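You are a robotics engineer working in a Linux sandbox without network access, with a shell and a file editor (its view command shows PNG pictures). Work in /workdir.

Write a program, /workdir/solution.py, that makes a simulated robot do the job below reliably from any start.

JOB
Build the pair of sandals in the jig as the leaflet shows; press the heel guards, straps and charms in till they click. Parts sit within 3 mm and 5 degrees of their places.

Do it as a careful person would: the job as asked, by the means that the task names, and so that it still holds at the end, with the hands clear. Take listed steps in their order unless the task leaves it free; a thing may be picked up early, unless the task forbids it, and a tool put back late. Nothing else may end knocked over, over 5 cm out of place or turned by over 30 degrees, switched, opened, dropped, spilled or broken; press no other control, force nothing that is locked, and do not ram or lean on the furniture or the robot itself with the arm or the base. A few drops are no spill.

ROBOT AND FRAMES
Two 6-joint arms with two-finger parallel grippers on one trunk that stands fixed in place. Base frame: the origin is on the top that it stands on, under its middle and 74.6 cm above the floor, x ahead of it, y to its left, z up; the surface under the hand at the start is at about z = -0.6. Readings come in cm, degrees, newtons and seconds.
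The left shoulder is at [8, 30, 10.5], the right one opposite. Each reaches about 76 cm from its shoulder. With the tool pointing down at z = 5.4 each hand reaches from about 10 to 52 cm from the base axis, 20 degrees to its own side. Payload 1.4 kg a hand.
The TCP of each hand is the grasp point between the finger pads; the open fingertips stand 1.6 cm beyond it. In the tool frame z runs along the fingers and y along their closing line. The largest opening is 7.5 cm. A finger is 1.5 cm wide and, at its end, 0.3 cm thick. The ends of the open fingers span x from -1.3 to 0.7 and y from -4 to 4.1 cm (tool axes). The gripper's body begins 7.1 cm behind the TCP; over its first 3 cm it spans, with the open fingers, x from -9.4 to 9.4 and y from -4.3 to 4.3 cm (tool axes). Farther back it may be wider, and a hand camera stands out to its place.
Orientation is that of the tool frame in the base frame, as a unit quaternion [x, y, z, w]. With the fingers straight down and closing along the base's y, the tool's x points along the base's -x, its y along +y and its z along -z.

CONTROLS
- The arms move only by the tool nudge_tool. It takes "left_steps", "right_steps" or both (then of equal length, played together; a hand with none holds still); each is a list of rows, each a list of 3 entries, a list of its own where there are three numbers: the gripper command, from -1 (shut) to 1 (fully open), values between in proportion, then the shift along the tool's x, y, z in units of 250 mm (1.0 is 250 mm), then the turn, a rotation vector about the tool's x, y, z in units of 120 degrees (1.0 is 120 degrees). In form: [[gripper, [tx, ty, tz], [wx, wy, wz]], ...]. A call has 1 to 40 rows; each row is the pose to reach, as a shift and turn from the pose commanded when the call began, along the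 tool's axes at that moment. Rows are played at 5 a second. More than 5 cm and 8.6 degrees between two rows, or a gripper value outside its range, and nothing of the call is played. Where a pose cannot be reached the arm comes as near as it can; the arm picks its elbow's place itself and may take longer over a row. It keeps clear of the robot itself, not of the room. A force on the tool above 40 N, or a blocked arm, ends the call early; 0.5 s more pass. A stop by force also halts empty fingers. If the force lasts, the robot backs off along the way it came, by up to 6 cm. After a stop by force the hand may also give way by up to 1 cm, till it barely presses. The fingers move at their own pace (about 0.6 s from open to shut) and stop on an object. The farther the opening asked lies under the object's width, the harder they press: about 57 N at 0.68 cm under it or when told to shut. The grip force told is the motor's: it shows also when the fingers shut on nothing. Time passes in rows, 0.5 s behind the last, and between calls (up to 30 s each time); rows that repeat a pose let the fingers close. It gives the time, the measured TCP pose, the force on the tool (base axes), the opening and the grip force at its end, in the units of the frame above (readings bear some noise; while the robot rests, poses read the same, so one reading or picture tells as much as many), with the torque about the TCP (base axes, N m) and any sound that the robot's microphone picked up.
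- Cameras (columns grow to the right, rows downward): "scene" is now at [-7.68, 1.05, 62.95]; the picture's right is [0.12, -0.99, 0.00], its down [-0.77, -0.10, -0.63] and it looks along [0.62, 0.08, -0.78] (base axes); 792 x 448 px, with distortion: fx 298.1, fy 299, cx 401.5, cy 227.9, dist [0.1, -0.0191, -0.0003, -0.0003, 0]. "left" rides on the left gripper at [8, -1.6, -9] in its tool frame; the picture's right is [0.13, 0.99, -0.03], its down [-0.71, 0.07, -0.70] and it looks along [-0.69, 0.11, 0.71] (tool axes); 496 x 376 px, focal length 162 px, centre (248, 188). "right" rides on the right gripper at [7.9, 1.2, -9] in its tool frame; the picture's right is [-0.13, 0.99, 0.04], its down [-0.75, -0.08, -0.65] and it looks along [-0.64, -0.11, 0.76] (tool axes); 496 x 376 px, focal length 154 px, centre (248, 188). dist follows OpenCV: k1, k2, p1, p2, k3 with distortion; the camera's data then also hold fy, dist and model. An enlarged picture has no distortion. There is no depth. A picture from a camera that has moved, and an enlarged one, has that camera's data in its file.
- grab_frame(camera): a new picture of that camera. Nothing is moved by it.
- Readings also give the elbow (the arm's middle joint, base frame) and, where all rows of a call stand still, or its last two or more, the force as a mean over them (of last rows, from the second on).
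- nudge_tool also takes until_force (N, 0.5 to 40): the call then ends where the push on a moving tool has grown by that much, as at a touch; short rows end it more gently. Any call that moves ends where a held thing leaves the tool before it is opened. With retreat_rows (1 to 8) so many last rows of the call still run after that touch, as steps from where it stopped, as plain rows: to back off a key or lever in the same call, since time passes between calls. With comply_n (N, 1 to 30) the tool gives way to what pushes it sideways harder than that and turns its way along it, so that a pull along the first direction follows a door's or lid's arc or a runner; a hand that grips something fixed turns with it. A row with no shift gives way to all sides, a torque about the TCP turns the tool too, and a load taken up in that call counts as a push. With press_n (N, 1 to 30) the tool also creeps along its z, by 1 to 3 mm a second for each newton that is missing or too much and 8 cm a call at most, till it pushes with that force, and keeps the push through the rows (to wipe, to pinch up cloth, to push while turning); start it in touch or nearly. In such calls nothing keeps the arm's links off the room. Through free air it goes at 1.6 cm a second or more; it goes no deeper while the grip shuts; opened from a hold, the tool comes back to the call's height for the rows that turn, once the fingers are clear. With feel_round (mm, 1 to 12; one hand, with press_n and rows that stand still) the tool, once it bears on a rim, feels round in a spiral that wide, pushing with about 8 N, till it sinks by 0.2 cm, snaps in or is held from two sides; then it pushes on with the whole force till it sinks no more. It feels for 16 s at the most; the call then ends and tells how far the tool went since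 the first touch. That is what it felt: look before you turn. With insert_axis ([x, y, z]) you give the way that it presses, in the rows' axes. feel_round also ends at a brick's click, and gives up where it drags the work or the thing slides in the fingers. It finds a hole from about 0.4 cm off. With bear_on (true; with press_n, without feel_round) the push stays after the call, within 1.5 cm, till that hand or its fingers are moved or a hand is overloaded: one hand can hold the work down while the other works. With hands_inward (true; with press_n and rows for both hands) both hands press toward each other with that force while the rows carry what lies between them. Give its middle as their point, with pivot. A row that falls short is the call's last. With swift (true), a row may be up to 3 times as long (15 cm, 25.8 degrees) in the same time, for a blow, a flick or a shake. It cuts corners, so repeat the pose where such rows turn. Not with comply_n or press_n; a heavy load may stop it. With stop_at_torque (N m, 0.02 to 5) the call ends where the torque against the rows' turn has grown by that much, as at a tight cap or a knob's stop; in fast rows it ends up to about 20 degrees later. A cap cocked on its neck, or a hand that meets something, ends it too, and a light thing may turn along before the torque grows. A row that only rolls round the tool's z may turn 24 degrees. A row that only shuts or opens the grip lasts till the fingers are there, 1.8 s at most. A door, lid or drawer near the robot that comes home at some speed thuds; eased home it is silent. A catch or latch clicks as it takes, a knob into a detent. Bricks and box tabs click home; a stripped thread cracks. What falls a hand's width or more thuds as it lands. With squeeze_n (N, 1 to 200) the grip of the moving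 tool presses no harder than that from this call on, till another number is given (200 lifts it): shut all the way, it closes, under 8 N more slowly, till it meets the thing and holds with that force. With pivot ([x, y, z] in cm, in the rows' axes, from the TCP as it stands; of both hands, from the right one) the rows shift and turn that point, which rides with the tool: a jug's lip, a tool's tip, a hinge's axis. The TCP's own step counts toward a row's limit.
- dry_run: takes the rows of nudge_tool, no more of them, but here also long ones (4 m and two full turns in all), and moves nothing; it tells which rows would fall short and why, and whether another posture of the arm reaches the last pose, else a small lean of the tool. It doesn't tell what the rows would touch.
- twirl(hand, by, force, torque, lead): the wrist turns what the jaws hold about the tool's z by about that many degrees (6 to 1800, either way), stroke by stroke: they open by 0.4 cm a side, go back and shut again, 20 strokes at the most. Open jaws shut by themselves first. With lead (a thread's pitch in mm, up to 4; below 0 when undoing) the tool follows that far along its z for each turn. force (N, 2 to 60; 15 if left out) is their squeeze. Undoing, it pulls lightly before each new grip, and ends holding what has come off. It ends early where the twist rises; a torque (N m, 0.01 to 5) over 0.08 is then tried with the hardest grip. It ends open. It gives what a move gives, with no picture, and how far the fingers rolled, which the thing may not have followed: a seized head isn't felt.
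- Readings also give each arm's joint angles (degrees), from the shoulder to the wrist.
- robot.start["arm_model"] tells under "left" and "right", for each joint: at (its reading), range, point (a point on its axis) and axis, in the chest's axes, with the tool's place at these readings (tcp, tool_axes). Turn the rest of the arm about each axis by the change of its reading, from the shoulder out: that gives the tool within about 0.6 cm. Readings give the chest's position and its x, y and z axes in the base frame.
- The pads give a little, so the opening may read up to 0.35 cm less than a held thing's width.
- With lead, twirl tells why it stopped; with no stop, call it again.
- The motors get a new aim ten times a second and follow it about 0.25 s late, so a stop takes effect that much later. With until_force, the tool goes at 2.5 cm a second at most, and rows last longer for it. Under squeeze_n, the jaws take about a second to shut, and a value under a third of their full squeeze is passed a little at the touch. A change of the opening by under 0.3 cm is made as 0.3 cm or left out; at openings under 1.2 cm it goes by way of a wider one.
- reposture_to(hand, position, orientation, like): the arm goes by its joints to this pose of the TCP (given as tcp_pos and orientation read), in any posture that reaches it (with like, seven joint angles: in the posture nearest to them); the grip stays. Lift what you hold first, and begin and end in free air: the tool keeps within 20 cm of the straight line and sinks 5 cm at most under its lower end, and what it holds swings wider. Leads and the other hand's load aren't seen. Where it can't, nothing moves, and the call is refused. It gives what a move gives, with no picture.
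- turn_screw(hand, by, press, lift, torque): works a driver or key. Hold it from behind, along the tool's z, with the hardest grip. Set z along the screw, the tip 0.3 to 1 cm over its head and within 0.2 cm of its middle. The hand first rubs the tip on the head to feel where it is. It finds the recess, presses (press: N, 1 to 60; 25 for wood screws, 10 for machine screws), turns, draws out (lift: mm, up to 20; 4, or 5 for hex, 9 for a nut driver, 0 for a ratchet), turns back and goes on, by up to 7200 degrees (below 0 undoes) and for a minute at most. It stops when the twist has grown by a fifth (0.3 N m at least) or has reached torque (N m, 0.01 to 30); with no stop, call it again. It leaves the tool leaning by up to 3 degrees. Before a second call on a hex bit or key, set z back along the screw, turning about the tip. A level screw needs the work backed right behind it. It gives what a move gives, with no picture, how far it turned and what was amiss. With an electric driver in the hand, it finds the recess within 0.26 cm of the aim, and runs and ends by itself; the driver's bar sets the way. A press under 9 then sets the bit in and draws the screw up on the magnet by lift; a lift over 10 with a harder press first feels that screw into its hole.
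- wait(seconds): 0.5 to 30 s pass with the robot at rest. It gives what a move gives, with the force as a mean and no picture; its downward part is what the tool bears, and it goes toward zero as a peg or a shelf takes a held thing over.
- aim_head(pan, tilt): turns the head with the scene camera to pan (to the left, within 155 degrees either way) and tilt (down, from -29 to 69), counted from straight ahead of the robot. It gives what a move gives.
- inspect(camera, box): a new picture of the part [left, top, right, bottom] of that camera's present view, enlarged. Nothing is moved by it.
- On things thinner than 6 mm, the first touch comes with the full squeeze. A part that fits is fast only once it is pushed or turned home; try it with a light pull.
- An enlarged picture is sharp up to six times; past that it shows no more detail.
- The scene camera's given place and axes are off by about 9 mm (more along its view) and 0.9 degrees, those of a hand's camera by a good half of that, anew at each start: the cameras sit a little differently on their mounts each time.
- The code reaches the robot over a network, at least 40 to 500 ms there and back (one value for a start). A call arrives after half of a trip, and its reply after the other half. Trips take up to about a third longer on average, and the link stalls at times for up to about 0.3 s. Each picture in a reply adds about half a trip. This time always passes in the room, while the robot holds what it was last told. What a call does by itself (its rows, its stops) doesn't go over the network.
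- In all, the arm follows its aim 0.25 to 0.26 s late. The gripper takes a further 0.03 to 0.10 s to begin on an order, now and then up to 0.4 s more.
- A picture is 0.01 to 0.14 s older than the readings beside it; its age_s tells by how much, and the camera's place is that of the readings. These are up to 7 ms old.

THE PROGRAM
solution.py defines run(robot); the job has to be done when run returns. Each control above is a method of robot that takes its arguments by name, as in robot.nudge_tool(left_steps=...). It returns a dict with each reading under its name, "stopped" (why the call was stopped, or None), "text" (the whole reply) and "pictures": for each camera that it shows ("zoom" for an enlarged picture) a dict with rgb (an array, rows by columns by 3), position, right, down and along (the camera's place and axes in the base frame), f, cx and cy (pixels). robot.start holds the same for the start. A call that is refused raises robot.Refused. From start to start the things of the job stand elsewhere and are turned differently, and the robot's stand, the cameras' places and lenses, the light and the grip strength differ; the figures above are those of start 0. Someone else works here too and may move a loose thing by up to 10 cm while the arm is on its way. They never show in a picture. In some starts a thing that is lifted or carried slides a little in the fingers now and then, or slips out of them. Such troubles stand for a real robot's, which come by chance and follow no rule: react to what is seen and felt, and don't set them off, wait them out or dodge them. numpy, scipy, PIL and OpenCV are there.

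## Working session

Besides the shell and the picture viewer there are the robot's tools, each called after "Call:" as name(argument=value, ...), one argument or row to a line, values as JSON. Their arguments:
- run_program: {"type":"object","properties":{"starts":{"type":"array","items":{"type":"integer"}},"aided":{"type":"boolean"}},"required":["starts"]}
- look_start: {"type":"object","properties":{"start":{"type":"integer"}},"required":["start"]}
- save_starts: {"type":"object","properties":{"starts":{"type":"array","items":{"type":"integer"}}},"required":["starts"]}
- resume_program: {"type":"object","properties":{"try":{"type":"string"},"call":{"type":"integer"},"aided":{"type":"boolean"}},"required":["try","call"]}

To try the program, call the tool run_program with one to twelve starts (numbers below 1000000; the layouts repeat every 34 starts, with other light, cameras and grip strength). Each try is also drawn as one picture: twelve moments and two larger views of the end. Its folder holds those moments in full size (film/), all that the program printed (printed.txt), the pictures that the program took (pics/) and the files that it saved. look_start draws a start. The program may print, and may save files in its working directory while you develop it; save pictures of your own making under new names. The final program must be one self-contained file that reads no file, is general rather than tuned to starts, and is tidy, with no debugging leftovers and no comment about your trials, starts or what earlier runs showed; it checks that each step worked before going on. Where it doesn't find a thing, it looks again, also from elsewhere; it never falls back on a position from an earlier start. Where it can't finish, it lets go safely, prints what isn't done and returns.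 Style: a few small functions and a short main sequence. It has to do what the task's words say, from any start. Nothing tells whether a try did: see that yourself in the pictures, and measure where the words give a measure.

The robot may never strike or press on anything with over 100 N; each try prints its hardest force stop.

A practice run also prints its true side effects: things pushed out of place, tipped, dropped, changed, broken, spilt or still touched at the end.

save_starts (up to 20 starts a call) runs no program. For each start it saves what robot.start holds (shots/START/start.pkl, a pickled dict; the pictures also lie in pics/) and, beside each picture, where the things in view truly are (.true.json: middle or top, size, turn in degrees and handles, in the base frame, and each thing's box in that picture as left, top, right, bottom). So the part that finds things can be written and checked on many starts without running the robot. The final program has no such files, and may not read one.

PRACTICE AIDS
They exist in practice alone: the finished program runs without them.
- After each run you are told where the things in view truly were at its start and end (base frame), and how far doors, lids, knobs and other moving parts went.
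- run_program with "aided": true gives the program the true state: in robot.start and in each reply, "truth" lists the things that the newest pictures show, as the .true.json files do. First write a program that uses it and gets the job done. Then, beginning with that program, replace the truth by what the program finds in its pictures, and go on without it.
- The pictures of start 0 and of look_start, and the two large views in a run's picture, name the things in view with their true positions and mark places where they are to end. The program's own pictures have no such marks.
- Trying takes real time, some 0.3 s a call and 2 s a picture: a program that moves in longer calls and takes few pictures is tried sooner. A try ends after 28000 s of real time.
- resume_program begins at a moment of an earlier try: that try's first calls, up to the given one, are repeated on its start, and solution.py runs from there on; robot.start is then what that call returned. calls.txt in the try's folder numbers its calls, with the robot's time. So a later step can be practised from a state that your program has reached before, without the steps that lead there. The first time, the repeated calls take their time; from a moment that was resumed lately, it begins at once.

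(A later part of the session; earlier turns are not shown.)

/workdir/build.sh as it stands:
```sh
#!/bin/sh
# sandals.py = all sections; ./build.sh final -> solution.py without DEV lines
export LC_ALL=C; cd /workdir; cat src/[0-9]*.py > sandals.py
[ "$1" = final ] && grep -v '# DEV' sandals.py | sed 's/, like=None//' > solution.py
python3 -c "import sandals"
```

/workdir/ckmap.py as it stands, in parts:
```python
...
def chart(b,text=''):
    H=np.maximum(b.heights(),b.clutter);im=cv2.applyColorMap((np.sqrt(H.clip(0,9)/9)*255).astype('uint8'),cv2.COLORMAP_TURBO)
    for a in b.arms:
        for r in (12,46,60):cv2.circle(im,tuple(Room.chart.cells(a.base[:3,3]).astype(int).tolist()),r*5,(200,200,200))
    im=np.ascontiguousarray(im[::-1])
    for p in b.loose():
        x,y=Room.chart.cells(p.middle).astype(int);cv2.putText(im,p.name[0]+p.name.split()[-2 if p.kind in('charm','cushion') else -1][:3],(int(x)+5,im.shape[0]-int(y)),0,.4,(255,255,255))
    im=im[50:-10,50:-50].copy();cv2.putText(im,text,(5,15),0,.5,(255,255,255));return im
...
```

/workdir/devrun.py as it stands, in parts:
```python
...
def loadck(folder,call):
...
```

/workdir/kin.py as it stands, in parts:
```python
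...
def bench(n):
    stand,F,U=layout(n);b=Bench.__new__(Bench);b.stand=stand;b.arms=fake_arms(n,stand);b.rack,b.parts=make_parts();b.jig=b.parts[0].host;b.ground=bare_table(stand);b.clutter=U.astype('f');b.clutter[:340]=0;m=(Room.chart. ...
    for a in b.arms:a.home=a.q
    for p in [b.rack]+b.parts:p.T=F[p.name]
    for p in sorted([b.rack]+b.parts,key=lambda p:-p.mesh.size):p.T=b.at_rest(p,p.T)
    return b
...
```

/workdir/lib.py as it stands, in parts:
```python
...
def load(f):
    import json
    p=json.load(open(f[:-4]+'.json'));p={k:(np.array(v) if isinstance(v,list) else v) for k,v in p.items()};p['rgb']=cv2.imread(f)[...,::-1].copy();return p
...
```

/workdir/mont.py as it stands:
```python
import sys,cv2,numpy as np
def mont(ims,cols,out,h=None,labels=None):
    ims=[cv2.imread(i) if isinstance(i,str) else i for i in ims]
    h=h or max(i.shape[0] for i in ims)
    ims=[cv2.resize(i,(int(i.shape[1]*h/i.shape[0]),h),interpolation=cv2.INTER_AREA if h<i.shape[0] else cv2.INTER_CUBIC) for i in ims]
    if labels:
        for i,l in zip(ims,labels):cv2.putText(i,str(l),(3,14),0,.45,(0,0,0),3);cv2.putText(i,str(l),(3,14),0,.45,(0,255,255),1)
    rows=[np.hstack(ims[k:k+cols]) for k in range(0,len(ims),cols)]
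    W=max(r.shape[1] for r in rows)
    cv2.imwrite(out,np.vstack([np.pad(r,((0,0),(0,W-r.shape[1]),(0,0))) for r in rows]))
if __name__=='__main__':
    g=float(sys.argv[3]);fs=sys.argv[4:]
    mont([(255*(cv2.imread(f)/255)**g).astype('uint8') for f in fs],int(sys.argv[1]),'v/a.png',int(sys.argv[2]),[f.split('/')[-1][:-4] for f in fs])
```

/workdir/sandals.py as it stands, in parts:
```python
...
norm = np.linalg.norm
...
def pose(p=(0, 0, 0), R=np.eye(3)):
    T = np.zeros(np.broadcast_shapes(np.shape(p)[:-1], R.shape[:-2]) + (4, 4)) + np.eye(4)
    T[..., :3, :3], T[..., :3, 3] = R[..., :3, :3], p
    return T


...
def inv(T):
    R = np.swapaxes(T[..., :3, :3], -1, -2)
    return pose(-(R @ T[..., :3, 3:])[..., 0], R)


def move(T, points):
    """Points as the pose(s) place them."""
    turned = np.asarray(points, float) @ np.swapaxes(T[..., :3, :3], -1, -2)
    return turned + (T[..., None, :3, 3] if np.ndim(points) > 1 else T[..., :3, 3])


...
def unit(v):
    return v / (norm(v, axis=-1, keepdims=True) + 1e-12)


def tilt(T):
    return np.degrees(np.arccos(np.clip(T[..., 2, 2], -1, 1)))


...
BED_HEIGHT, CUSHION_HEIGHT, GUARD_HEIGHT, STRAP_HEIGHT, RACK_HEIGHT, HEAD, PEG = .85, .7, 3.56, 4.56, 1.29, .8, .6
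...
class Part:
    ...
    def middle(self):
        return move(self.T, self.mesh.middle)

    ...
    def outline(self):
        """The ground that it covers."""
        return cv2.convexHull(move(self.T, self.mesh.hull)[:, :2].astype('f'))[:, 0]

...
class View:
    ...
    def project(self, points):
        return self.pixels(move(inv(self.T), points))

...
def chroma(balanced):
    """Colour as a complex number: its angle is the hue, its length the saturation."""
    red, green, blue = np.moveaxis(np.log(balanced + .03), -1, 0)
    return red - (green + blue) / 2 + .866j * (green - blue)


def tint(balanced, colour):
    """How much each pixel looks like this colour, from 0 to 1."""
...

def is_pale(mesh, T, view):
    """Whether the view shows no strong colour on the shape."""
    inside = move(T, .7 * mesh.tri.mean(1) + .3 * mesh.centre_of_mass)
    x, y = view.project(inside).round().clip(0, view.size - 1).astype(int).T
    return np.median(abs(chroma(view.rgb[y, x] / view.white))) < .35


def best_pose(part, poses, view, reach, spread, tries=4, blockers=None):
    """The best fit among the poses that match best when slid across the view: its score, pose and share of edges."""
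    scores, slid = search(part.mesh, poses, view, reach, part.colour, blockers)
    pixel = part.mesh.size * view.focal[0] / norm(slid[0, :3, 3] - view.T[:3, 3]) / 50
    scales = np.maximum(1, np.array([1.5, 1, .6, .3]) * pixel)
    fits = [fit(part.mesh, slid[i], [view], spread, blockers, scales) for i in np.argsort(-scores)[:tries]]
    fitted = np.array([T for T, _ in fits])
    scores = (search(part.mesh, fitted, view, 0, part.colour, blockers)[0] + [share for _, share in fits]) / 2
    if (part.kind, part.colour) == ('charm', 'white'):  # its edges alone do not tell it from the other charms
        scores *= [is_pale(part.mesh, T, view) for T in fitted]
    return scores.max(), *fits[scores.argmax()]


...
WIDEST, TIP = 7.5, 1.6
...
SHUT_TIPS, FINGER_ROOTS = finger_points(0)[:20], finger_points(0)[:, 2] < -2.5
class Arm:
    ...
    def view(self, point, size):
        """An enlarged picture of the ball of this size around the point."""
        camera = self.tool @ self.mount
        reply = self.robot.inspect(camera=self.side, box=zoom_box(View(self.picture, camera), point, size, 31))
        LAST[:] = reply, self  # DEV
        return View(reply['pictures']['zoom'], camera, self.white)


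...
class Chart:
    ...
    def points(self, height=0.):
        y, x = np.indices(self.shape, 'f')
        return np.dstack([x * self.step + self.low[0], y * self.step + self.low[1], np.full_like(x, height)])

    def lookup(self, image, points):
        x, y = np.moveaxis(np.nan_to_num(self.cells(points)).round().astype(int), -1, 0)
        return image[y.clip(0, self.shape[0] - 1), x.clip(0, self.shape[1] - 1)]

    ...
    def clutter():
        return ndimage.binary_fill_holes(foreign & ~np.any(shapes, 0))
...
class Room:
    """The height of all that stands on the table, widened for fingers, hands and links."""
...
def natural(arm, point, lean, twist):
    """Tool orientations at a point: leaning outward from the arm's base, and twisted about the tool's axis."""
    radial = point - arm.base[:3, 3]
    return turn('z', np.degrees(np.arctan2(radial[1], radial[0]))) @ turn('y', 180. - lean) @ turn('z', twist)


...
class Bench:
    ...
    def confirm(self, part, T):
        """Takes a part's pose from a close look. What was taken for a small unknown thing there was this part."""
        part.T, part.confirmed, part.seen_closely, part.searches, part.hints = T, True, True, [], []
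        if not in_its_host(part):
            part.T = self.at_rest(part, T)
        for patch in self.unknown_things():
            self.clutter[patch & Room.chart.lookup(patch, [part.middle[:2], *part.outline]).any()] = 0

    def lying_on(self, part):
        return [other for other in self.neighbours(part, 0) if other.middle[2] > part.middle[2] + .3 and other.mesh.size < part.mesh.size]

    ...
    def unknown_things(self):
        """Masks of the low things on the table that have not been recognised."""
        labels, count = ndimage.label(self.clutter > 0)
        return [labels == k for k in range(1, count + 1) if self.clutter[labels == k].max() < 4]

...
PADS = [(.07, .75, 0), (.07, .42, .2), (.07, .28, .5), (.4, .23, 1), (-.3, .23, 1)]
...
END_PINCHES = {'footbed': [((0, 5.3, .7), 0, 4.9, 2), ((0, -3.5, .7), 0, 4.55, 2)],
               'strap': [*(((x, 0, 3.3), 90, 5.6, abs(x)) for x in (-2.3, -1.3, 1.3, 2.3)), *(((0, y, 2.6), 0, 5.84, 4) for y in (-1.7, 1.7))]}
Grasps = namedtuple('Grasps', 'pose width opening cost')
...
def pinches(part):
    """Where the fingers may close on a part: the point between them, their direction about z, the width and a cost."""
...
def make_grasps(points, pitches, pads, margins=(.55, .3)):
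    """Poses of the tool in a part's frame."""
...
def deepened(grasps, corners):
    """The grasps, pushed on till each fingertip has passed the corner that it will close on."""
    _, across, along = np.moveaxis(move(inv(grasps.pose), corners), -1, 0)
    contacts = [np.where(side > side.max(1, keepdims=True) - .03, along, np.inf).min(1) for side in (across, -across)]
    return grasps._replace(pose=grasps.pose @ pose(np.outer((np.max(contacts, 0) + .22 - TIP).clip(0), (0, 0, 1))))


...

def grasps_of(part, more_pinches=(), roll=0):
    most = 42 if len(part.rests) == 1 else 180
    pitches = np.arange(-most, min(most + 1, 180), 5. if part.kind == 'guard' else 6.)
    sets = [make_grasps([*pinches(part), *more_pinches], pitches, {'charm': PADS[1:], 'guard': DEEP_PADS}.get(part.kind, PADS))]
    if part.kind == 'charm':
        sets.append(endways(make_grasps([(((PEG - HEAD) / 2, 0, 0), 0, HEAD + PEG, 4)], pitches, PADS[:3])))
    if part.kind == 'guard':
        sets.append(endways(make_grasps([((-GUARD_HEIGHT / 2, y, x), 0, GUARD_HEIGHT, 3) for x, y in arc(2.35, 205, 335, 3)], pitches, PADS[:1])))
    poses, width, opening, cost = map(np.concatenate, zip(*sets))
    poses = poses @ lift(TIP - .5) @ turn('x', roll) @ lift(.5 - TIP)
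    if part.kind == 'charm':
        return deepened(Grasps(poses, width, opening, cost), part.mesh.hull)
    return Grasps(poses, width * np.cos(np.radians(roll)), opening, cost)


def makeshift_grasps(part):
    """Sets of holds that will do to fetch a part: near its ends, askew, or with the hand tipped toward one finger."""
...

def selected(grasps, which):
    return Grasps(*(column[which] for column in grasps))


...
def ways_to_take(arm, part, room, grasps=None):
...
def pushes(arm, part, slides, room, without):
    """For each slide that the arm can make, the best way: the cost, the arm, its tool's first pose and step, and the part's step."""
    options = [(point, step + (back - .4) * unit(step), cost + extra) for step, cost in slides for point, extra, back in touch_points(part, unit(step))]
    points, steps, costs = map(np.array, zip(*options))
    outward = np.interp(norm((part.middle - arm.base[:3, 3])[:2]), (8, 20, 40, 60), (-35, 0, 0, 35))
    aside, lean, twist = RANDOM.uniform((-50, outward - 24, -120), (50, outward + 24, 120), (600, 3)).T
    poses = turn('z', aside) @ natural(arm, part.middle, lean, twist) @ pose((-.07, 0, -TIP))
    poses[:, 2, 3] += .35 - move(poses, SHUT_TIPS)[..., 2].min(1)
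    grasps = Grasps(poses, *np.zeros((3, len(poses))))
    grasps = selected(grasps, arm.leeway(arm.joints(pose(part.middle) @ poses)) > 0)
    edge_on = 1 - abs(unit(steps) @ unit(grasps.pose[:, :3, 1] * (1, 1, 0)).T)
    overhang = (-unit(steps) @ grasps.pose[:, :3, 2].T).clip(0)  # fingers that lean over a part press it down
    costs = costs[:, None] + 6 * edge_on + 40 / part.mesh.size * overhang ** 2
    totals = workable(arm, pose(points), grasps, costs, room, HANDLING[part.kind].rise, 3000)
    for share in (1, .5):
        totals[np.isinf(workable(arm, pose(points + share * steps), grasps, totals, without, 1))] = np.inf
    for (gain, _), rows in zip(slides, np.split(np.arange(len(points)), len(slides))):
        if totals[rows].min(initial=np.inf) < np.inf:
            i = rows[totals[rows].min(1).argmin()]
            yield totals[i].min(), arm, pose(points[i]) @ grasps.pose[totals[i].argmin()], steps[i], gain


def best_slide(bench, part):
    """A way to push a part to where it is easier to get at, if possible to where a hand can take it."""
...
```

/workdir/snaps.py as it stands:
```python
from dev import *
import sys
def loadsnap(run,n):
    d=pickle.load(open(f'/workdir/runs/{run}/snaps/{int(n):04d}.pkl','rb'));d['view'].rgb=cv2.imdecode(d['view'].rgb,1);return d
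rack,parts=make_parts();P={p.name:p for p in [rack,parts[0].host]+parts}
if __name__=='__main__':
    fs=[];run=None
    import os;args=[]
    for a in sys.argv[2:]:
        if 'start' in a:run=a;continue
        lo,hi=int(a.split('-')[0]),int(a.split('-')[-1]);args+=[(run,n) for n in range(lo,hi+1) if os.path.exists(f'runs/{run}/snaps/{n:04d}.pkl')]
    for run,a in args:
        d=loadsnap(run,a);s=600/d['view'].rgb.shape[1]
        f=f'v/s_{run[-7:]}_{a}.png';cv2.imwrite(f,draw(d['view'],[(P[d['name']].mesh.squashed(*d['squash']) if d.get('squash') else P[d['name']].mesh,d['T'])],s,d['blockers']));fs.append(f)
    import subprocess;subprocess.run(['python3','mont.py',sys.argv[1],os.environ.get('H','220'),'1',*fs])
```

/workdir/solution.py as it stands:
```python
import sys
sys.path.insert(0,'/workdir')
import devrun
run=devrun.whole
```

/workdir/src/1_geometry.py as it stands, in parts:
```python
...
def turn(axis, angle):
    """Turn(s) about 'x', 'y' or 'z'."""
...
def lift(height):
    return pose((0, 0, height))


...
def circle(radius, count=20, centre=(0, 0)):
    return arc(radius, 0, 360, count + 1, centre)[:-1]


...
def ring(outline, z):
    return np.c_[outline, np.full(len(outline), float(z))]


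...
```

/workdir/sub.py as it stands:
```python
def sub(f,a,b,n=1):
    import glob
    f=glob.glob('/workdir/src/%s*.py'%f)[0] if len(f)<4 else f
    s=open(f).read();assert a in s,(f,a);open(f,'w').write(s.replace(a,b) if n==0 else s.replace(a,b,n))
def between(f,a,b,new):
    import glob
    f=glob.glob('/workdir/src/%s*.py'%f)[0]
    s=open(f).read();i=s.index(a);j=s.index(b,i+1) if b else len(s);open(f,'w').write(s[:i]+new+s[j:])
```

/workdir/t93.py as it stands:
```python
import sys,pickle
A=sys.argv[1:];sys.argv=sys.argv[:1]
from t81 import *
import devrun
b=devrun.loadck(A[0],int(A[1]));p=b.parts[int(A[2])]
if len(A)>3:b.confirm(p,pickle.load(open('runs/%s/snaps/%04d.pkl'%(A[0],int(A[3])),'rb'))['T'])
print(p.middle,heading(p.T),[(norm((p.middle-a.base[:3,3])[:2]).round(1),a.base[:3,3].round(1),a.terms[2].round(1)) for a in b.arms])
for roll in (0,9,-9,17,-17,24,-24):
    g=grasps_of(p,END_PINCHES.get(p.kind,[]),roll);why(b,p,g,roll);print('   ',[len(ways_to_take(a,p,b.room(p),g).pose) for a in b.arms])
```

View /workdir/v/a.png

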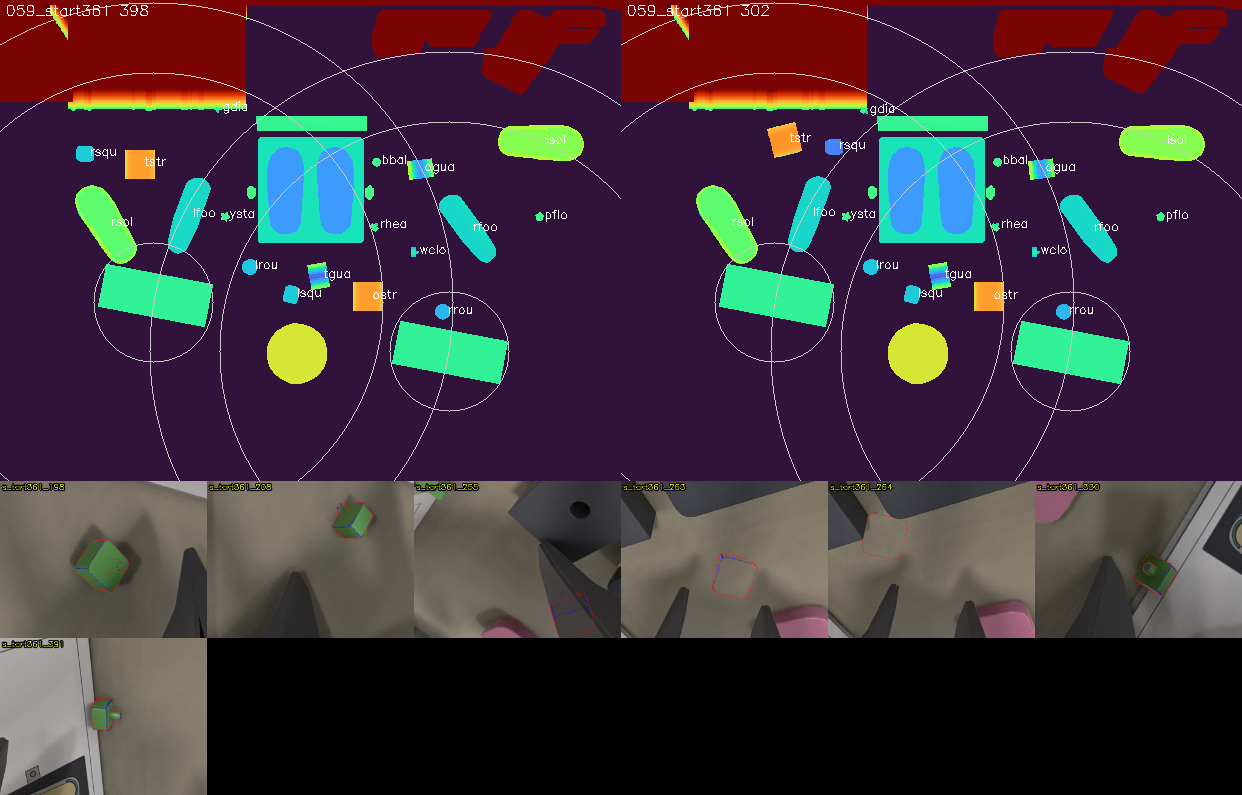

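```bash
cd /workdir; export OPENBLAS_NUM_THREADS=1; python3 - <<'E'
from sub import *
between('3_','def is_pale(','def best_pose(','''def shows_colour(part, T, view):
    """Whether the view shows the part's colour where the part would be."""
    inside = move(T, .7 * part.mesh.tri.mean(1) + .3 * part.mesh.centre_of_mass)
    x, y = view.project(inside).round().clip(0, view.size - 1).astype(int).T
    colours = view.rgb[y, x] / view.white
    return np.median(abs(chroma(colours))) < .35 if part.colour == 'white' else tint(colours, part.colour).mean() > .15


''')
sub('3_',"""    if (part.kind, part.colour) == ('charm', 'white'):  # its edges alone do not tell it from the other charms
        scores *= [is_pale(part.mesh, T, view) for T in fitted]
""","""    scores *= [part.kind != 'charm' or shows_colour(part, T, view) for T in fitted]
""")
sub('7_','''        """Takes a part's pose from a close look. What was taken for a small unknown thing there was this part."""''','''        """Takes a part's pose from a close look. A small unknown thing there was this part, and a large one ends beside it."""''')
sub('7_','''        for patch in self.unknown_things():
            self.clutter[patch & Room.chart.lookup(patch, [part.middle[:2], *part.outline]).any()] = 0
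''','''        covered, around = [part.middle[:2], *part.outline], norm(Room.chart.points() - part.middle, axis=-1) < part.mesh.size / 2 + 4
        for patch in self.unknown_things():
            self.clutter[patch & Room.chart.lookup(patch, covered).any()] = 0
        for _ in range(6):
            if Room.chart.lookup(self.clutter, covered).any():
                self.clutter[around] = cv2.erode(self.clutter, None)[around]
''')
sub('8_',"natural(arm, part.middle, lean, twist) @ pose((-.07, 0, -TIP))","natural(arm, part.middle, lean, twist) @ pose((-.07, 0, .7 - TIP))")
E
./build.sh; cat > t102.py <<'E'
import sys,pickle,devrun,time
from sandals import *
np.set_printoptions(precision=2,suppress=True,linewidth=200)
A=sys.argv[1:]
for ck,sn in zip(A[2::2],A[3::2]):
    b=devrun.loadck(A[0],int(ck));p=b.parts[int(A[1])]
    b.confirm(p,pickle.load(open('runs/%s/snaps/%04d.pkl'%(A[0],int(sn)),'rb'))['T'] if sn!='0' else p.T)
    room=b.room(p)
    print(ck,p.middle,'ways',[len(ways_to_take(a,p,room).pose) for a in b.arms],'makeshift',[sum(len(ways_to_take(a,p,room,g).pose) for a in b.arms) for g in makeshift_grasps(p)])
    s=best_slide(b,p)
    if s:print('   slide',s[0].side,s[2],180-tilt(s[1]),s[1][2,1])
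E
python3 t102.py 059_start361 15 190 0 208 208 225 225 239 239 280 280 302 302 315 315 330 330 398 398
```

```text
190 [-9.7  24.38  0.7 ] ways [0, 0] makeshift [0, 0, 0, 0, 0, 0, 0, 0, 0, 0, 0, 0, 0]
   slide right [ 2.28 -8.5   0.  ] 50.778185841919736 -0.7475433936591015
208 [-10.48  22.53   0.69] ways [0, 0] makeshift [0, 0, 0, 0, 0, 0, 0, 0, 0, 0, 0, 0, 0]
   slide right [-2.48 -9.27  0.  ] 48.60491128227969 -0.6788939264576588
225 [-10.91  22.1    0.69] ways [0, 0] makeshift [0, 0, 0, 0, 0, 0, 0, 0, 0, 0, 0, 0, 0]
   slide right [ 1.37 -5.12  0.  ] 47.25060080899544 0.7285231853988412
239 [-10.9   20.74   0.69] ways [0, 0] makeshift [0, 0, 0, 0, 0, 0, 0, 0, 0, 0, 0, 0, 0]
   slide right [-2.48 -9.27  0.  ] 41.840979137326684 -0.638974456721898
280 [-12.09  17.56   0.69] ways [0, 0] makeshift [0, 0, 0, 0, 0, 0, 0, 0, 0, 0, 0, 0, 0]
   slide right [7.5 7.5 0. ] 37.250514232133554 0.5830483989619011
302 [-13.33  15.93   0.69] ways [0, 0] makeshift [0, 0, 0, 0, 0, 0, 0, 0, 0, 10, 0, 0, 4]
   slide left [-3.75 -3.75  0.  ] 20.852842350578214 0.33286157344889256
315 [-14.16  16.03   0.69] ways [0, 0] makeshift [0, 0, 0, 0, 0, 0, 1, 0, 0, 7, 0, 0, 0]
   slide left [-4.59 -2.65  0.  ] 23.019988151297525 0.37339772940788457
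330 [-18.7   16.08   0.69] ways [0, 0] makeshift [0, 0, 0, 0, 0, 0, 0, 0, 0, 0, 0, 0, 0]
   slide left [-2.8  0.   0. ] 22.73155004451442 0.35280705829633496
398 [-18.54  16.25   0.69] ways [0, 0] makeshift [0, 0, 0, 0, 0, 0, 0, 0, 0, 0, 0, 0, 0]
   slide left [-5.3  0.   0. ] 20.582235144498185 0.3434927676953078
```

```bash
cd /workdir; export OPENBLAS_NUM_THREADS=1; python3 t93.py 059_start361 398 15 398 | grep left; python3 - <<'E'
import pickle,devrun
from sandals import *
np.set_printoptions(precision=2,suppress=True,linewidth=200)
b=devrun.loadck('059_start361',398);p=b.parts[15]
ys=np.arange(15,19,.2);print(ys);print(Room.chart.lookup(b.clutter,np.c_[0*ys-18.5,ys]))
b.confirm(p,pickle.load(open('runs/059_start361/snaps/0398.pkl','rb'))['T'])
print(Room.chart.lookup(b.clutter,np.c_[0*ys-18.5,ys]));print(p.outline.min(0),p.outline.max(0),p.T[:3,2]);print(move(b.stand,(0,0,0)),move(inv(b.stand),p.middle))
E
ls shots | head -50 | tr '\n' ' '; python3 - <<'E'
import json,glob
for f in glob.glob('/workdir/shots/21/**/*scene*.true.json',recursive=True):
    d=json.load(open(f));d=d if isinstance(d,list) else d.get('things',d)
    for t in d:
        if any(k in str(t)[:60] for k in('leaflet','diamond','jig')):print(t)
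E
```

```text
0 left 696 lean 42 side -0.00 w1.4 [-12.  11. 127.   3. -15. -17.] {'fing': -3.5}
9 left 854 lean 42 side 0.19 w1.6 [-16.  13. 124.   7. -21.  -9.] {'fing': -2.3, 'body': -0.1}
-9 left 774 lean 42 side -0.19 w1.6 [ -9.  10. 129.   1.  -8. -26.] {'fing': -2.3, 'body': -0.1}
17 left 1048 lean 42 side 0.39 w1.8 [-20.  17. 118.  13. -28.  -2.] {'fing': -3.1}
-17 left 870 lean 37 side -0.37 w1.8 [ -2.  12. 125.   7.   5. -31.] {'fing': -3.0}
24 left 1496 lean 36 side 0.41 w1.8 [-19.  23. 108.  26. -28.  -2.] {'fing': -3.3}
-24 left 1094 lean 40 side -0.43 w1.8 [ -3.  10. 129.   2.   3. -38.] {'fing': -3.2}
[15.  15.2 15.4 15.6 15.8 16.  16.2 16.4 16.6 16.8 17.  17.2 17.4 17.6 17.8 18.  18.2 18.4 18.6 18.8]
[0.   0.   0.   0.   0.   0.   0.   1.31 1.62 2.25 2.56 2.87 3.5  3.81 4.12 4.43 5.06 5.37 5.68 5.99]
[0.   0.   0.   0.   0.   0.   0.   0.   0.   0.   0.   1.31 1.62 2.25 2.56 2.87 3.5  3.81 4.12 4.43]
[-19.23  15.55] [-17.85  16.96] [0.01 1.   0.  ]
[ -2.68 -32.63  -0.04] [44.97 24.88  0.1 ]
0 1 10 11 12 13 14 15 16 17 18 19 2 20 21 22 23 24 25 26 27 28 29 3 30 31 32 33 34 35 4 5 6 68 69 7 8 9 
```

```bash
cd /workdir; export OPENBLAS_NUM_THREADS=1; python3 - <<'E'
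from sub import *
between('7_','''        covered, around = [part.middle[:2]''','    def lying_on(','''        for patch in self.unknown_things():
            self.clutter[patch & Room.chart.lookup(patch, [part.middle[:2], *part.outline]).any()] = 0
        around = norm(Room.chart.points() - part.middle, axis=-1) < part.mesh.size / 2 + 3
        for _ in range(8):
            if Room.chart.lookup(self.clutter, part.outline + .6 * unit(part.outline - part.middle[:2])).any():
                self.clutter[around] = cv2.erode(self.clutter, None)[around]

''')
E
./build.sh; python3 t102.py 059_start361 15 280 280 302 302 315 315 330 330 398 398;  ls runs/058_start327/ck* | head -12 | grep -o "[0-9]\{4\}" | tr '\n' ' '; W=150 ./L 058_start327 "SLANT\|look_over\|travelled" | grep "green" | grep -v refit | head -24
```

```text
280 [-12.09  17.56   0.69] ways [0, 0] makeshift [0, 0, 0, 0, 0, 0, 0, 0, 0, 0, 0, 0, 0]
   slide right [-2.28 -8.5   0.  ] 35.235653446746596 0.5745994383108269
302 [-13.33  15.93   0.69] ways [0, 0] makeshift [0, 0, 0, 0, 0, 0, 0, 0, 0, 10, 0, 0, 4]
   slide left [-8.5  -2.28  0.  ] 17.90853906791753 0.28163362884489795
315 [-14.16  16.03   0.69] ways [0, 0] makeshift [0, 0, 0, 0, 0, 0, 2, 0, 0, 11, 0, 0, 4]
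   slide left [-3.75 -3.75  0.  ] 27.352226796884906 0.45031843417969486
330 [-18.7   16.08   0.69] ways [0, 0] makeshift [0, 0, 0, 0, 0, 0, 0, 0, 0, 0, 0, 0, 0]
   slide left [-2.7  -0.72  0.  ] 20.699379251374637 0.32448436333425146
398 [-18.54  16.25   0.69] ways [3, 0] makeshift [3, 3, 0, 0, 3, 0, 0, 3, 0, 0, 3, 0, 0]
   slide right [-2.8  0.   0. ] 39.32156124182478 -0.5789308930235108
0125 0150 0175 0197 0217 0238 0259 0276 0302 0325 0348 0371 119 rec green diamond .81 [. .26 .27 -177.37 -22.08 .16] tilt 179.23 low -.07 
201 shove green diamond right [-9.55 24.34 .7] [-. -8.8 .] 54.0 side .81 axis .0
216 rec green diamond .09 [1.88 -.08 -.1 5.28 -5.08 -57.15] tilt 172.43 low -.07 
217 rec green diamond .8 [-1.07 .29 -.65 -75.02 50.6 1.6] tilt 89.82 low -.41 
221 shove green diamond right [-10.79 22.96 .69] [1.37 -5.12 .] 44.73 side .66 axis .66
237 rec green diamond .33 [-1.82 2.26 .54 -55.48 -112.59 106.13] tilt 19.91 low .59 
238 rec green diamond .8 [-.5 -.21 -.49 -28.39 31.47 -27.62] tilt 48.89 low -.35 
242 shove green diamond right [-10.79 22.04 .57] [-. -6.1 .] 52.18 side .75 axis .34
259 rec green diamond .78 [-.49 2.8 -.31 -.34 .19 -16.84] tilt 48.67 low -.38 
262 shove green diamond right [-11.3 20.57 .57] [.93 -3.48 .] 45.09 side .64 axis .07
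276 rec green diamond .63 [-2.26 .99 .35 84.37 -6.41 131.3] tilt 112.69 low -.13 
374 TROUBLE left sole no hand gets at the green diamond
376 TROUBLE left sole no hand gets at the green diamond
378 TROUBLE left sole no hand gets at the green diamond
381 TROUBLE left sole no hand gets at the green diamond
383 TROUBLE left sole no hand gets at the green diamond
385 TROUBLE left sole no hand gets at the green diamond
388 TROUBLE left sole no hand gets at the green diamond
390 TROUBLE left sole no hand gets at the green diamond
392 TROUBLE left sole no hand gets at the green diamond
395 TROUBLE left sole no hand gets at the green diamond
397 TROUBLE left sole no hand gets at the green diamond
399 TROUBLE left sole no hand gets at the green diamond
402 TROUBLE left sole no hand gets at the green diamond
```

```bash
cd /workdir; export OPENBLAS_NUM_THREADS=1; grep -n "PEG\b" src/2_parts.py; grep -n "def charm_mesh" -A6 src/2_parts.py; sed -n 74,84p src/4_arm.py; python3 - <<'E'
import pickle,glob
from sandals import *
for n in range(34):
    s,T,c=pickle.load(open(glob.glob('layouts/%d.pkl'%n)[0],'rb')) if glob.glob('layouts/%d.pkl'%n) else (None,{},None)
    o=[(k.split()[1],T[k][:2,3].round().tolist(),round(tilt(T[k]))) for k in T if 'charm' in k and T[k] is not None and T[k][1,3]>15.5]
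    if o:print(n,o)
E
ls layouts | head -3
```

```text
24:BED_HEIGHT, CUSHION_HEIGHT, GUARD_HEIGHT, STRAP_HEIGHT, RACK_HEIGHT, HEAD, PEG = .85, .7, 3.56, 4.56, 1.29, .8, .6
65:    peg = loft(ring(circle(.138, 12), -PEG), ring(circle(.24, 12), .19 - PEG), ring(circle(.24, 12), .001))
202:                              pose((0, y, STRAP_HEIGHT)) @ turn('z', HEART_ALLOWANCE * (name == 'heart')), PEG))
64:def charm_mesh(outline):
65-    peg = loft(ring(circle(.138, 12), -PEG), ring(circle(.24, 12), .19 - PEG), ring(circle(.24, 12), .001))
66-    return Mesh([prism(outline, 0, HEAD), peg], .08, lambda p: abs(p[:, 2] - .001) > 1e-4)
67-
68-
69-def both_halves(half):
70-    """A closed outline from its right half, which runs from the heel end to the toe end."""
def finger_points(width):
    """Points on both fingers, for one opening or many."""
    points = []
    for z in TIP - np.array([0, .25, .5, .8, 1.2, 1.8, 2.7, 3.6, 4.6, 5.7, 6.8]):
        back, front, inner, outer = (np.interp(-z, -FINGER[:, 0], column) for column in FINGER.T[1:])
        points += itertools.product(np.linspace(back, front, 5), (-outer, -inner, inner, outer), [z])
    return points + np.sign(points) * (0, .5, 0) * np.asarray(width)[..., None, None]


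SHUT_TIPS, FINGER_ROOTS = finger_points(0)[:20], finger_points(0)[:, 2] < -2.5

0 [('flower', [24.0, 22.0], 0)]
1 [('flower', [-3.0, 23.0], 0)]
2 [('star', [4.0, 24.0], 0)]
4 [('heart', [6.0, 23.0], 90)]
5 [('diamond', [-4.0, 21.0], 0), ('flower', [8.0, 25.0], 0)]
6 [('ball', [7.0, 18.0], 0), ('diamond', [-4.0, 20.0], 0), ('flower', [22.0, 20.0], 0)]
8 [('cloud', [15.0, 18.0], 90)]
9 [('heart', [19.0, 21.0], 90)]
10 [('diamond', [9.0, 20.0], 0), ('heart', [-7.0, 19.0], 90)]
11 [('star', [4.0, 25.0], 0)]
12 [('diamond', [4.0, 19.0], 0)]
13 [('ball', [1.0, 24.0], 0), ('diamond', [7.0, 27.0], 0)]
15 [('cloud', [4.0, 22.0], 90), ('ball', [-2.0, 23.0], 0), ('star', [-7.0, 21.0], 0)]
16 [('ball', [-2.0, 28.0], 0), ('diamond', [12.0, 23.0], 0)]
18 [('flower', [14.0, 18.0], 0)]
19 [('flower', [-1.0, 19.0], 0)]
20 [('diamond', [15.0, 22.0], 0)]
21 [('diamond', [-9.0, 24.0], 0), ('flower', [9.0, 22.0], 0)]
23 [('star', [-1.0, 20.0], 0)]
24 [('flower', [9.0, 19.0], 0)]
25 [('ball', [14.0, 20.0], 0)]
26 [('star', [-5.0, 22.0], 0), ('diamond', [9.0, 21.0], 0)]
27 [('ball', [5.0, 22.0], 0)]
28 [('ball', [5.0, 21.0], 0), ('star', [23.0, 20.0], 0)]
29 [('cloud', [5.0, 26.0], 90), ('star', [23.0, 17.0], 0)]
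30 [('cloud', [4.0, 22.0], 90), ('star', [10.0, 23.0], 0)]
32 [('star', [5.0, 27.0], 0), ('flower', [18.0, 19.0], 0)]
33 [('cloud', [3.0, 21.0], 90), ('star', [-10.0, 19.0], 0)]
0.pkl
1.pkl
10.pkl
```

```bash
cd /workdir; export OPENBLAS_NUM_THREADS=1; grep -n "def tilt" -A4 src/1_geometry.py; python3 - <<'E'
from sub import *
sub('8_','''def grasps_of(part, more_pinches=(), roll=0):''','''def rolled(grasps, roll):
    """The grasps, with the hand tipped toward one finger."""
    return grasps._replace(pose=grasps.pose @ lift(TIP - .5) @ turn('x', roll) @ lift(.5 - TIP))


def grasps_of(part, more_pinches=(), roll=0):''')
between('8_','''    poses, width, opening, cost = map(np.concatenate, zip(*sets))''','def selected(','''    grasps = rolled(Grasps(*map(np.concatenate, zip(*sets))), roll)
    return deepened(grasps, part.mesh.hull) if part.kind == 'charm' else grasps._replace(width=grasps.width * np.cos(np.radians(roll)))


def peg_grasps(roll):
    """Holds on a charm's peg that keep clear of its head."""
    points = [((0, 0, .1 - PEG), angle, PEG_WIDTH, 0) for angle in range(0, 180, 10)]
    grasps = rolled(make_grasps(points, np.arange(60., 301, 6), PADS[1:]), roll)
    return selected(grasps, move(grasps.pose, SHUT_TIPS)[..., 2].max(1) < 0)


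def makeshift_grasps(part):
    """Sets of holds that will do to fetch a part: near its ends, askew, by a peg, or with the hand tipped toward one finger."""
    ends = END_PINCHES.get(part.kind, [])
    for slant in (0, 9, 17, 24, 31):
        askew = [(point, angle + side * slant, width / np.cos(np.radians(slant)), cost + 2)
                 for point, angle, width, cost in pinches(part) + ends for side in (-1, 1) if slant and part.mesh.size > 5]
        yield grasps_of(part, ends + askew)
        for side in (-1, 1) if slant and len(part.rests) > 1 else ():
            yield grasps_of(part, ends, side * slant)
        if part.kind == 'charm':
            yield from map(peg_grasps, {-slant, slant})


''')
sub('2_',"HEAD, PEG = .85, .7, 3.56, 4.56, 1.29, .8, .6","HEAD, PEG, PEG_WIDTH = .85, .7, 3.56, 4.56, 1.29, .8, .6, .48")
sub('2_',"ring(circle(.24, 12), .19 - PEG), ring(circle(.24, 12), .001))","*(ring(circle(PEG_WIDTH / 2, 12), z) for z in (.19 - PEG, .001)))")
E
./build.sh; python3 t102.py 059_start361 15 190 0 208 208 225 225 239 239 280 280 302 302 330 330 398 398; python3 -c "
import sys
from kin import *
b=bench(21);print(b.parts[15].T.round(2),tilt(b.parts[15].T))"
```

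```text
88:def tilt(T):
89-    return np.degrees(np.arccos(np.clip(T[..., 2, 2], -1, 1)))
90-
91-
92-def righted(down):
190 [-9.7  24.38  0.7 ] ways [0, 0] makeshift [0, 0, 0, 0, 0, 0, 0, 0, 0, 0, 0, 6, 0, 0, 0, 8, 0, 0, 0, 0, 0, 0]
   slide right [-0.  -8.8  0. ] 52.024978783959966 -0.7536668543294859
208 [-10.48  22.53   0.69] ways [0, 0] makeshift [0, 0, 0, 0, 0, 1, 0, 0, 0, 0, 0, 0, 0, 0, 0, 0, 0, 0, 0, 0, 0, 0]
   slide right [-2.48 -9.27  0.  ] 46.49901165257148 0.6992200726292447
225 [-10.91  22.1    0.69] ways [0, 0] makeshift [0, 0, 0, 0, 0, 0, 0, 0, 0, 0, 0, 0, 0, 0, 0, 0, 0, 0, 0, 0, 0, 0]
   slide right [ 1.58 -5.89  0.  ] 50.14924350554139 0.76770855537075
239 [-10.9   20.74   0.69] ways [0, 0] makeshift [0, 3, 0, 0, 0, 2, 3, 0, 0, 0, 0, 0, 0, 0, 0, 0, 0, 0, 0, 0, 3, 0]
   slide right [ -2.74 -10.24   0.  ] 47.132100467630266 -0.7291991569160268
280 [-12.09  17.56   0.69] ways [0, 0] makeshift [0, 14, 0, 0, 0, 13, 16, 0, 0, 0, 11, 18, 0, 0, 0, 17, 11, 0, 0, 0, 23, 10]
   slide right [-2.28 -8.5   0.  ] 39.023797898456735 0.5587052428341914
302 [-13.33  15.93   0.69] ways [0, 0] makeshift [0, 0, 0, 0, 0, 0, 0, 0, 0, 0, 0, 0, 0, 0, 10, 0, 0, 0, 0, 4, 0, 0]
   slide left [-2.28 -8.5   0.  ] 26.163655266782342 0.4276830817585053
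330 [-18.7   16.08   0.69] ways [0, 0] makeshift [0, 0, 0, 0, 0, 0, 0, 0, 0, 0, 0, 0, 0, 0, 0, 0, 0, 0, 0, 0, 0, 0]
   slide left [ 2.7  -0.72  0.  ] 22.09305893874341 -0.3139508021749379
398 [-18.54  16.25   0.69] ways [3, 0] makeshift [3, 0, 3, 0, 0, 0, 0, 3, 0, 0, 0, 0, 3, 0, 0, 0, 0, 3, 0, 0, 0, 0]
   slide left [-2.7  -0.72  0.  ] 18.958965915958316 0.2869878922283617
[[ 0.99 -0.17 -0.   -9.45]
 [ 0.17  0.99 -0.   24.18]
 [ 0.    0.    1.    0.6 ]
 [ 0.    0.    0.    1.  ]] 0.0
```

```bash
cd /workdir; export OPENBLAS_NUM_THREADS=1; W=150 ./L 059_start358 "SLANT\|look_over\|travelled" | awk '($1>528&&$1<571)||($1>1000&&$1<1033)'; W=150 ./L 059_start342 "SLANT\|look_over\|travelled" | awk '($1>500&&$1<542)||($1>575&&$1<592)'
```

```text
531 gripped orange guard width 4.72 of 4.89 force 1.5 [.06 -.11 -.01 .01 .15 -.19]
533 refit orange guard .64 [.1 -.04 -.15 -.58 .23 .53]
533 put orange guard left sole .05 lean .0 grasp off [.13 -. -.03 -.67 -.28 .28]
538 refit orange guard .69 [.01 -.01 -.01 .1 -.6 -.1]
539 refit left sole .67 [-.04 .08 .09 -.03 . .31]
544 refit orange guard .45 [.04 -.31 .13 -6.14 -.9 -3.06]
545 refit orange guard .56 [.04 .6 .04 17.56 -1.25 -2.23]
545 depth -.08 [.07 -.57 .81 -12.51 -.93 -2.44]
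548 refit orange guard .69 [-.02 .05 .05 .63 .21 .68]
549 refit left sole .6 [.07 .02 .06 -.26 -.2 .16]
557 refit orange guard .51 [-.02 -.19 .07 -5.73 .11 .95]
558 refit orange guard .61 [.01 .66 .01 20.17 .11 .7]
558 depth .01 [.12 -.34 .84 -9.46 -1.29 .2]
561 refit orange guard .73 [-.05 .02 -. .19 .84 .68]
562 refit left sole .55 [.09 -.04 .08 -.23 -.18 .85]
568 refit orange guard .58 [-.01 -.04 .07 -3.82 -.54 .72]
569 refit orange guard .77 [.02 .52 .08 17.43 -.09 .94]
569 depth -.14 [.08 -.34 .87 -12.31 -1.23 .35]
570 TROUBLE orange guard the orange guard does not go into the left sole
570 put orange guard None .7 lean .0 grasp off [. . . -. -. .]
1008 refit teal guard .65 [-.01 -.2 .2 -7.78 .8 -.85]
1008 depth .03 [-.23 -.26 .89 -7.75 1.23 -.8]
1011 refit teal guard .79 [-.01 -.05 .04 .59 .02 .15]
1012 refit right sole .58 [-.02 -.16 .03 -.05 -.15 -.25]
1018 refit teal guard .66 [.03 -.35 .07 -10.85 -.09 -3.28]
1018 depth -.14 [-.18 -.41 .92 -11.11 .22 -3.17]
1021 refit teal guard .79 [-.02 -.02 .06 1.26 .15 .36]
1022 refit right sole .55 [-.01 -.17 -.03 .08 .05 -.35]
1030 refit teal guard .26 [-.08 .14 .29 -.45 2.58 .48]
1031 refit teal guard .6 [.22 -1.66 -.27 -55.44 -2.25 -3.45]
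1031 depth -.76 [.23 -.83 .96 -25.26 -.98 -2.47]
1032 TROUBLE teal guard the teal guard does not go into the right sole
1032 put teal guard None 1.03 lean .0 grasp off [. . . . -. .]
501 felt inf
505 gripped orange guard width 4.72 of 4.89 force 1.9 [.01 -.03 -. .09 .03 .03]
507 refit orange guard .86 [-.02 .01 -.15 -.12 -.11 .28]
507 put orange guard left sole .0 lean .0 grasp off [.02 -.01 -.1 -.04 -.13 .23]
510 refit orange guard .83 [.01 -. -.03 -.33 -.07 .27]
511 refit left sole .6 [-.09 -.07 -.01 -.1 -.15 .41]
517 refit orange guard .74 [-.01 -.36 .06 -10.42 .85 -.3]
517 depth -.11 [-.17 -.31 .93 -10.19 .9 -.41]
520 refit orange guard .77 [-.01 -.02 .01 .02 -.11 .42]
521 refit left sole .68 [.03 -.04 -.05 -.14 -.17 .18]
526 refit orange guard .3 [.06 -.29 .14 -7.18 -1.13 -2.39]
527 refit orange guard .77 [-. -1.64 -.27 -45.9 1.72 -7.3]
527 depth -.43 [-.12 -.57 1.01 -15.93 -.16 -6.46]
530 refit orange guard .75 [-.02 .01 .04 1.08 .6 -.32]
531 refit left sole .65 [-.14 -.09 -.09 .33 -.13 .11]
539 refit orange guard .24 [.06 -.22 .04 5.3 -2.27 1.1]
540 refit orange guard .85 [.15 -1.66 -.08 -49.81 -2.79 -5.13]
540 depth -.81 [-.12 -.49 1.25 -19.39 -.09 -4.63]
541 TROUBLE orange guard the orange guard does not go into the left sole
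541 put orange guard None 1.5 lean .0 grasp off [. . . . . .]
576 refit orange guard .55 [-.01 -. -.04 -1.3 .53 -.48]
577 refit orange guard .71 [.08 -1.02 -.67 -28.63 -.77 -1.98]
578 refit left sole .56 [-.06 -.1 -.09 .21 -.11 -.1]
586 refit orange guard .21 [.09 .04 -.05 -.4 .9 -.71]
587 refit orange guard .68 [.11 -2.48 .06 -61.2 -1.28 -6.2]
587 depth -1.31 [-.13 -1.09 1.3 -30.83 .01 -5.54]
589 TEXT stopped in row 22 (right hand): the force on the tool passed its limit at 42 N (the readings are from after the stop); the commanded pose is 
589 STOP stopped in row 22 (right hand): the force on the tool passed its limit at 42 N (the readings are from after the stop); the commanded pose is 
591 TROUBLE orange guard stopped in row 22 (right hand): the force on the tool passed its limit at 42 N (the readings are from after the stop); the co
```

```bash
cd /workdir; export OPENBLAS_NUM_THREADS=1; H=330 python3 snaps.py 4 059_start358 538 539 545 569 059_start342 510 511 517 527; grep -h "depth" runs/05[689]*/log.txt | awk 'NF>9 && $5 ~ /^\[/ {print ($4>.2)?"ok":"bad"}' | sort | uniq -c; for r in runs/05[689]*; do echo -n "${r: -3}:$(grep "depth" $r/log.txt | awk '$5 ~ /^\[/ {printf ($4>.2)?"+":"-"}') "; done
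```

```text
     50 bad
    103 ok
239:++-------+ 243:+++ 247:++-++ 249:+++++ 256:+--+++ 257:+++ 259:++ 261:+-+--++ 263:++ 267:++--++ 268:+++ 271: 306:++++ 307:-++ 310:+-++ 314:++-++ 315:-++--+++ 317: 318:++ 322:-------++++ 327: 335:++++ 338:++ 339:+++ 342:-----+++ 343:++++ 345:++++ 346:-+++ 351:++++ 357:-+++ 358:------++---------+++ 359:++ 361: 363:++ 365:+++ 370: 
```

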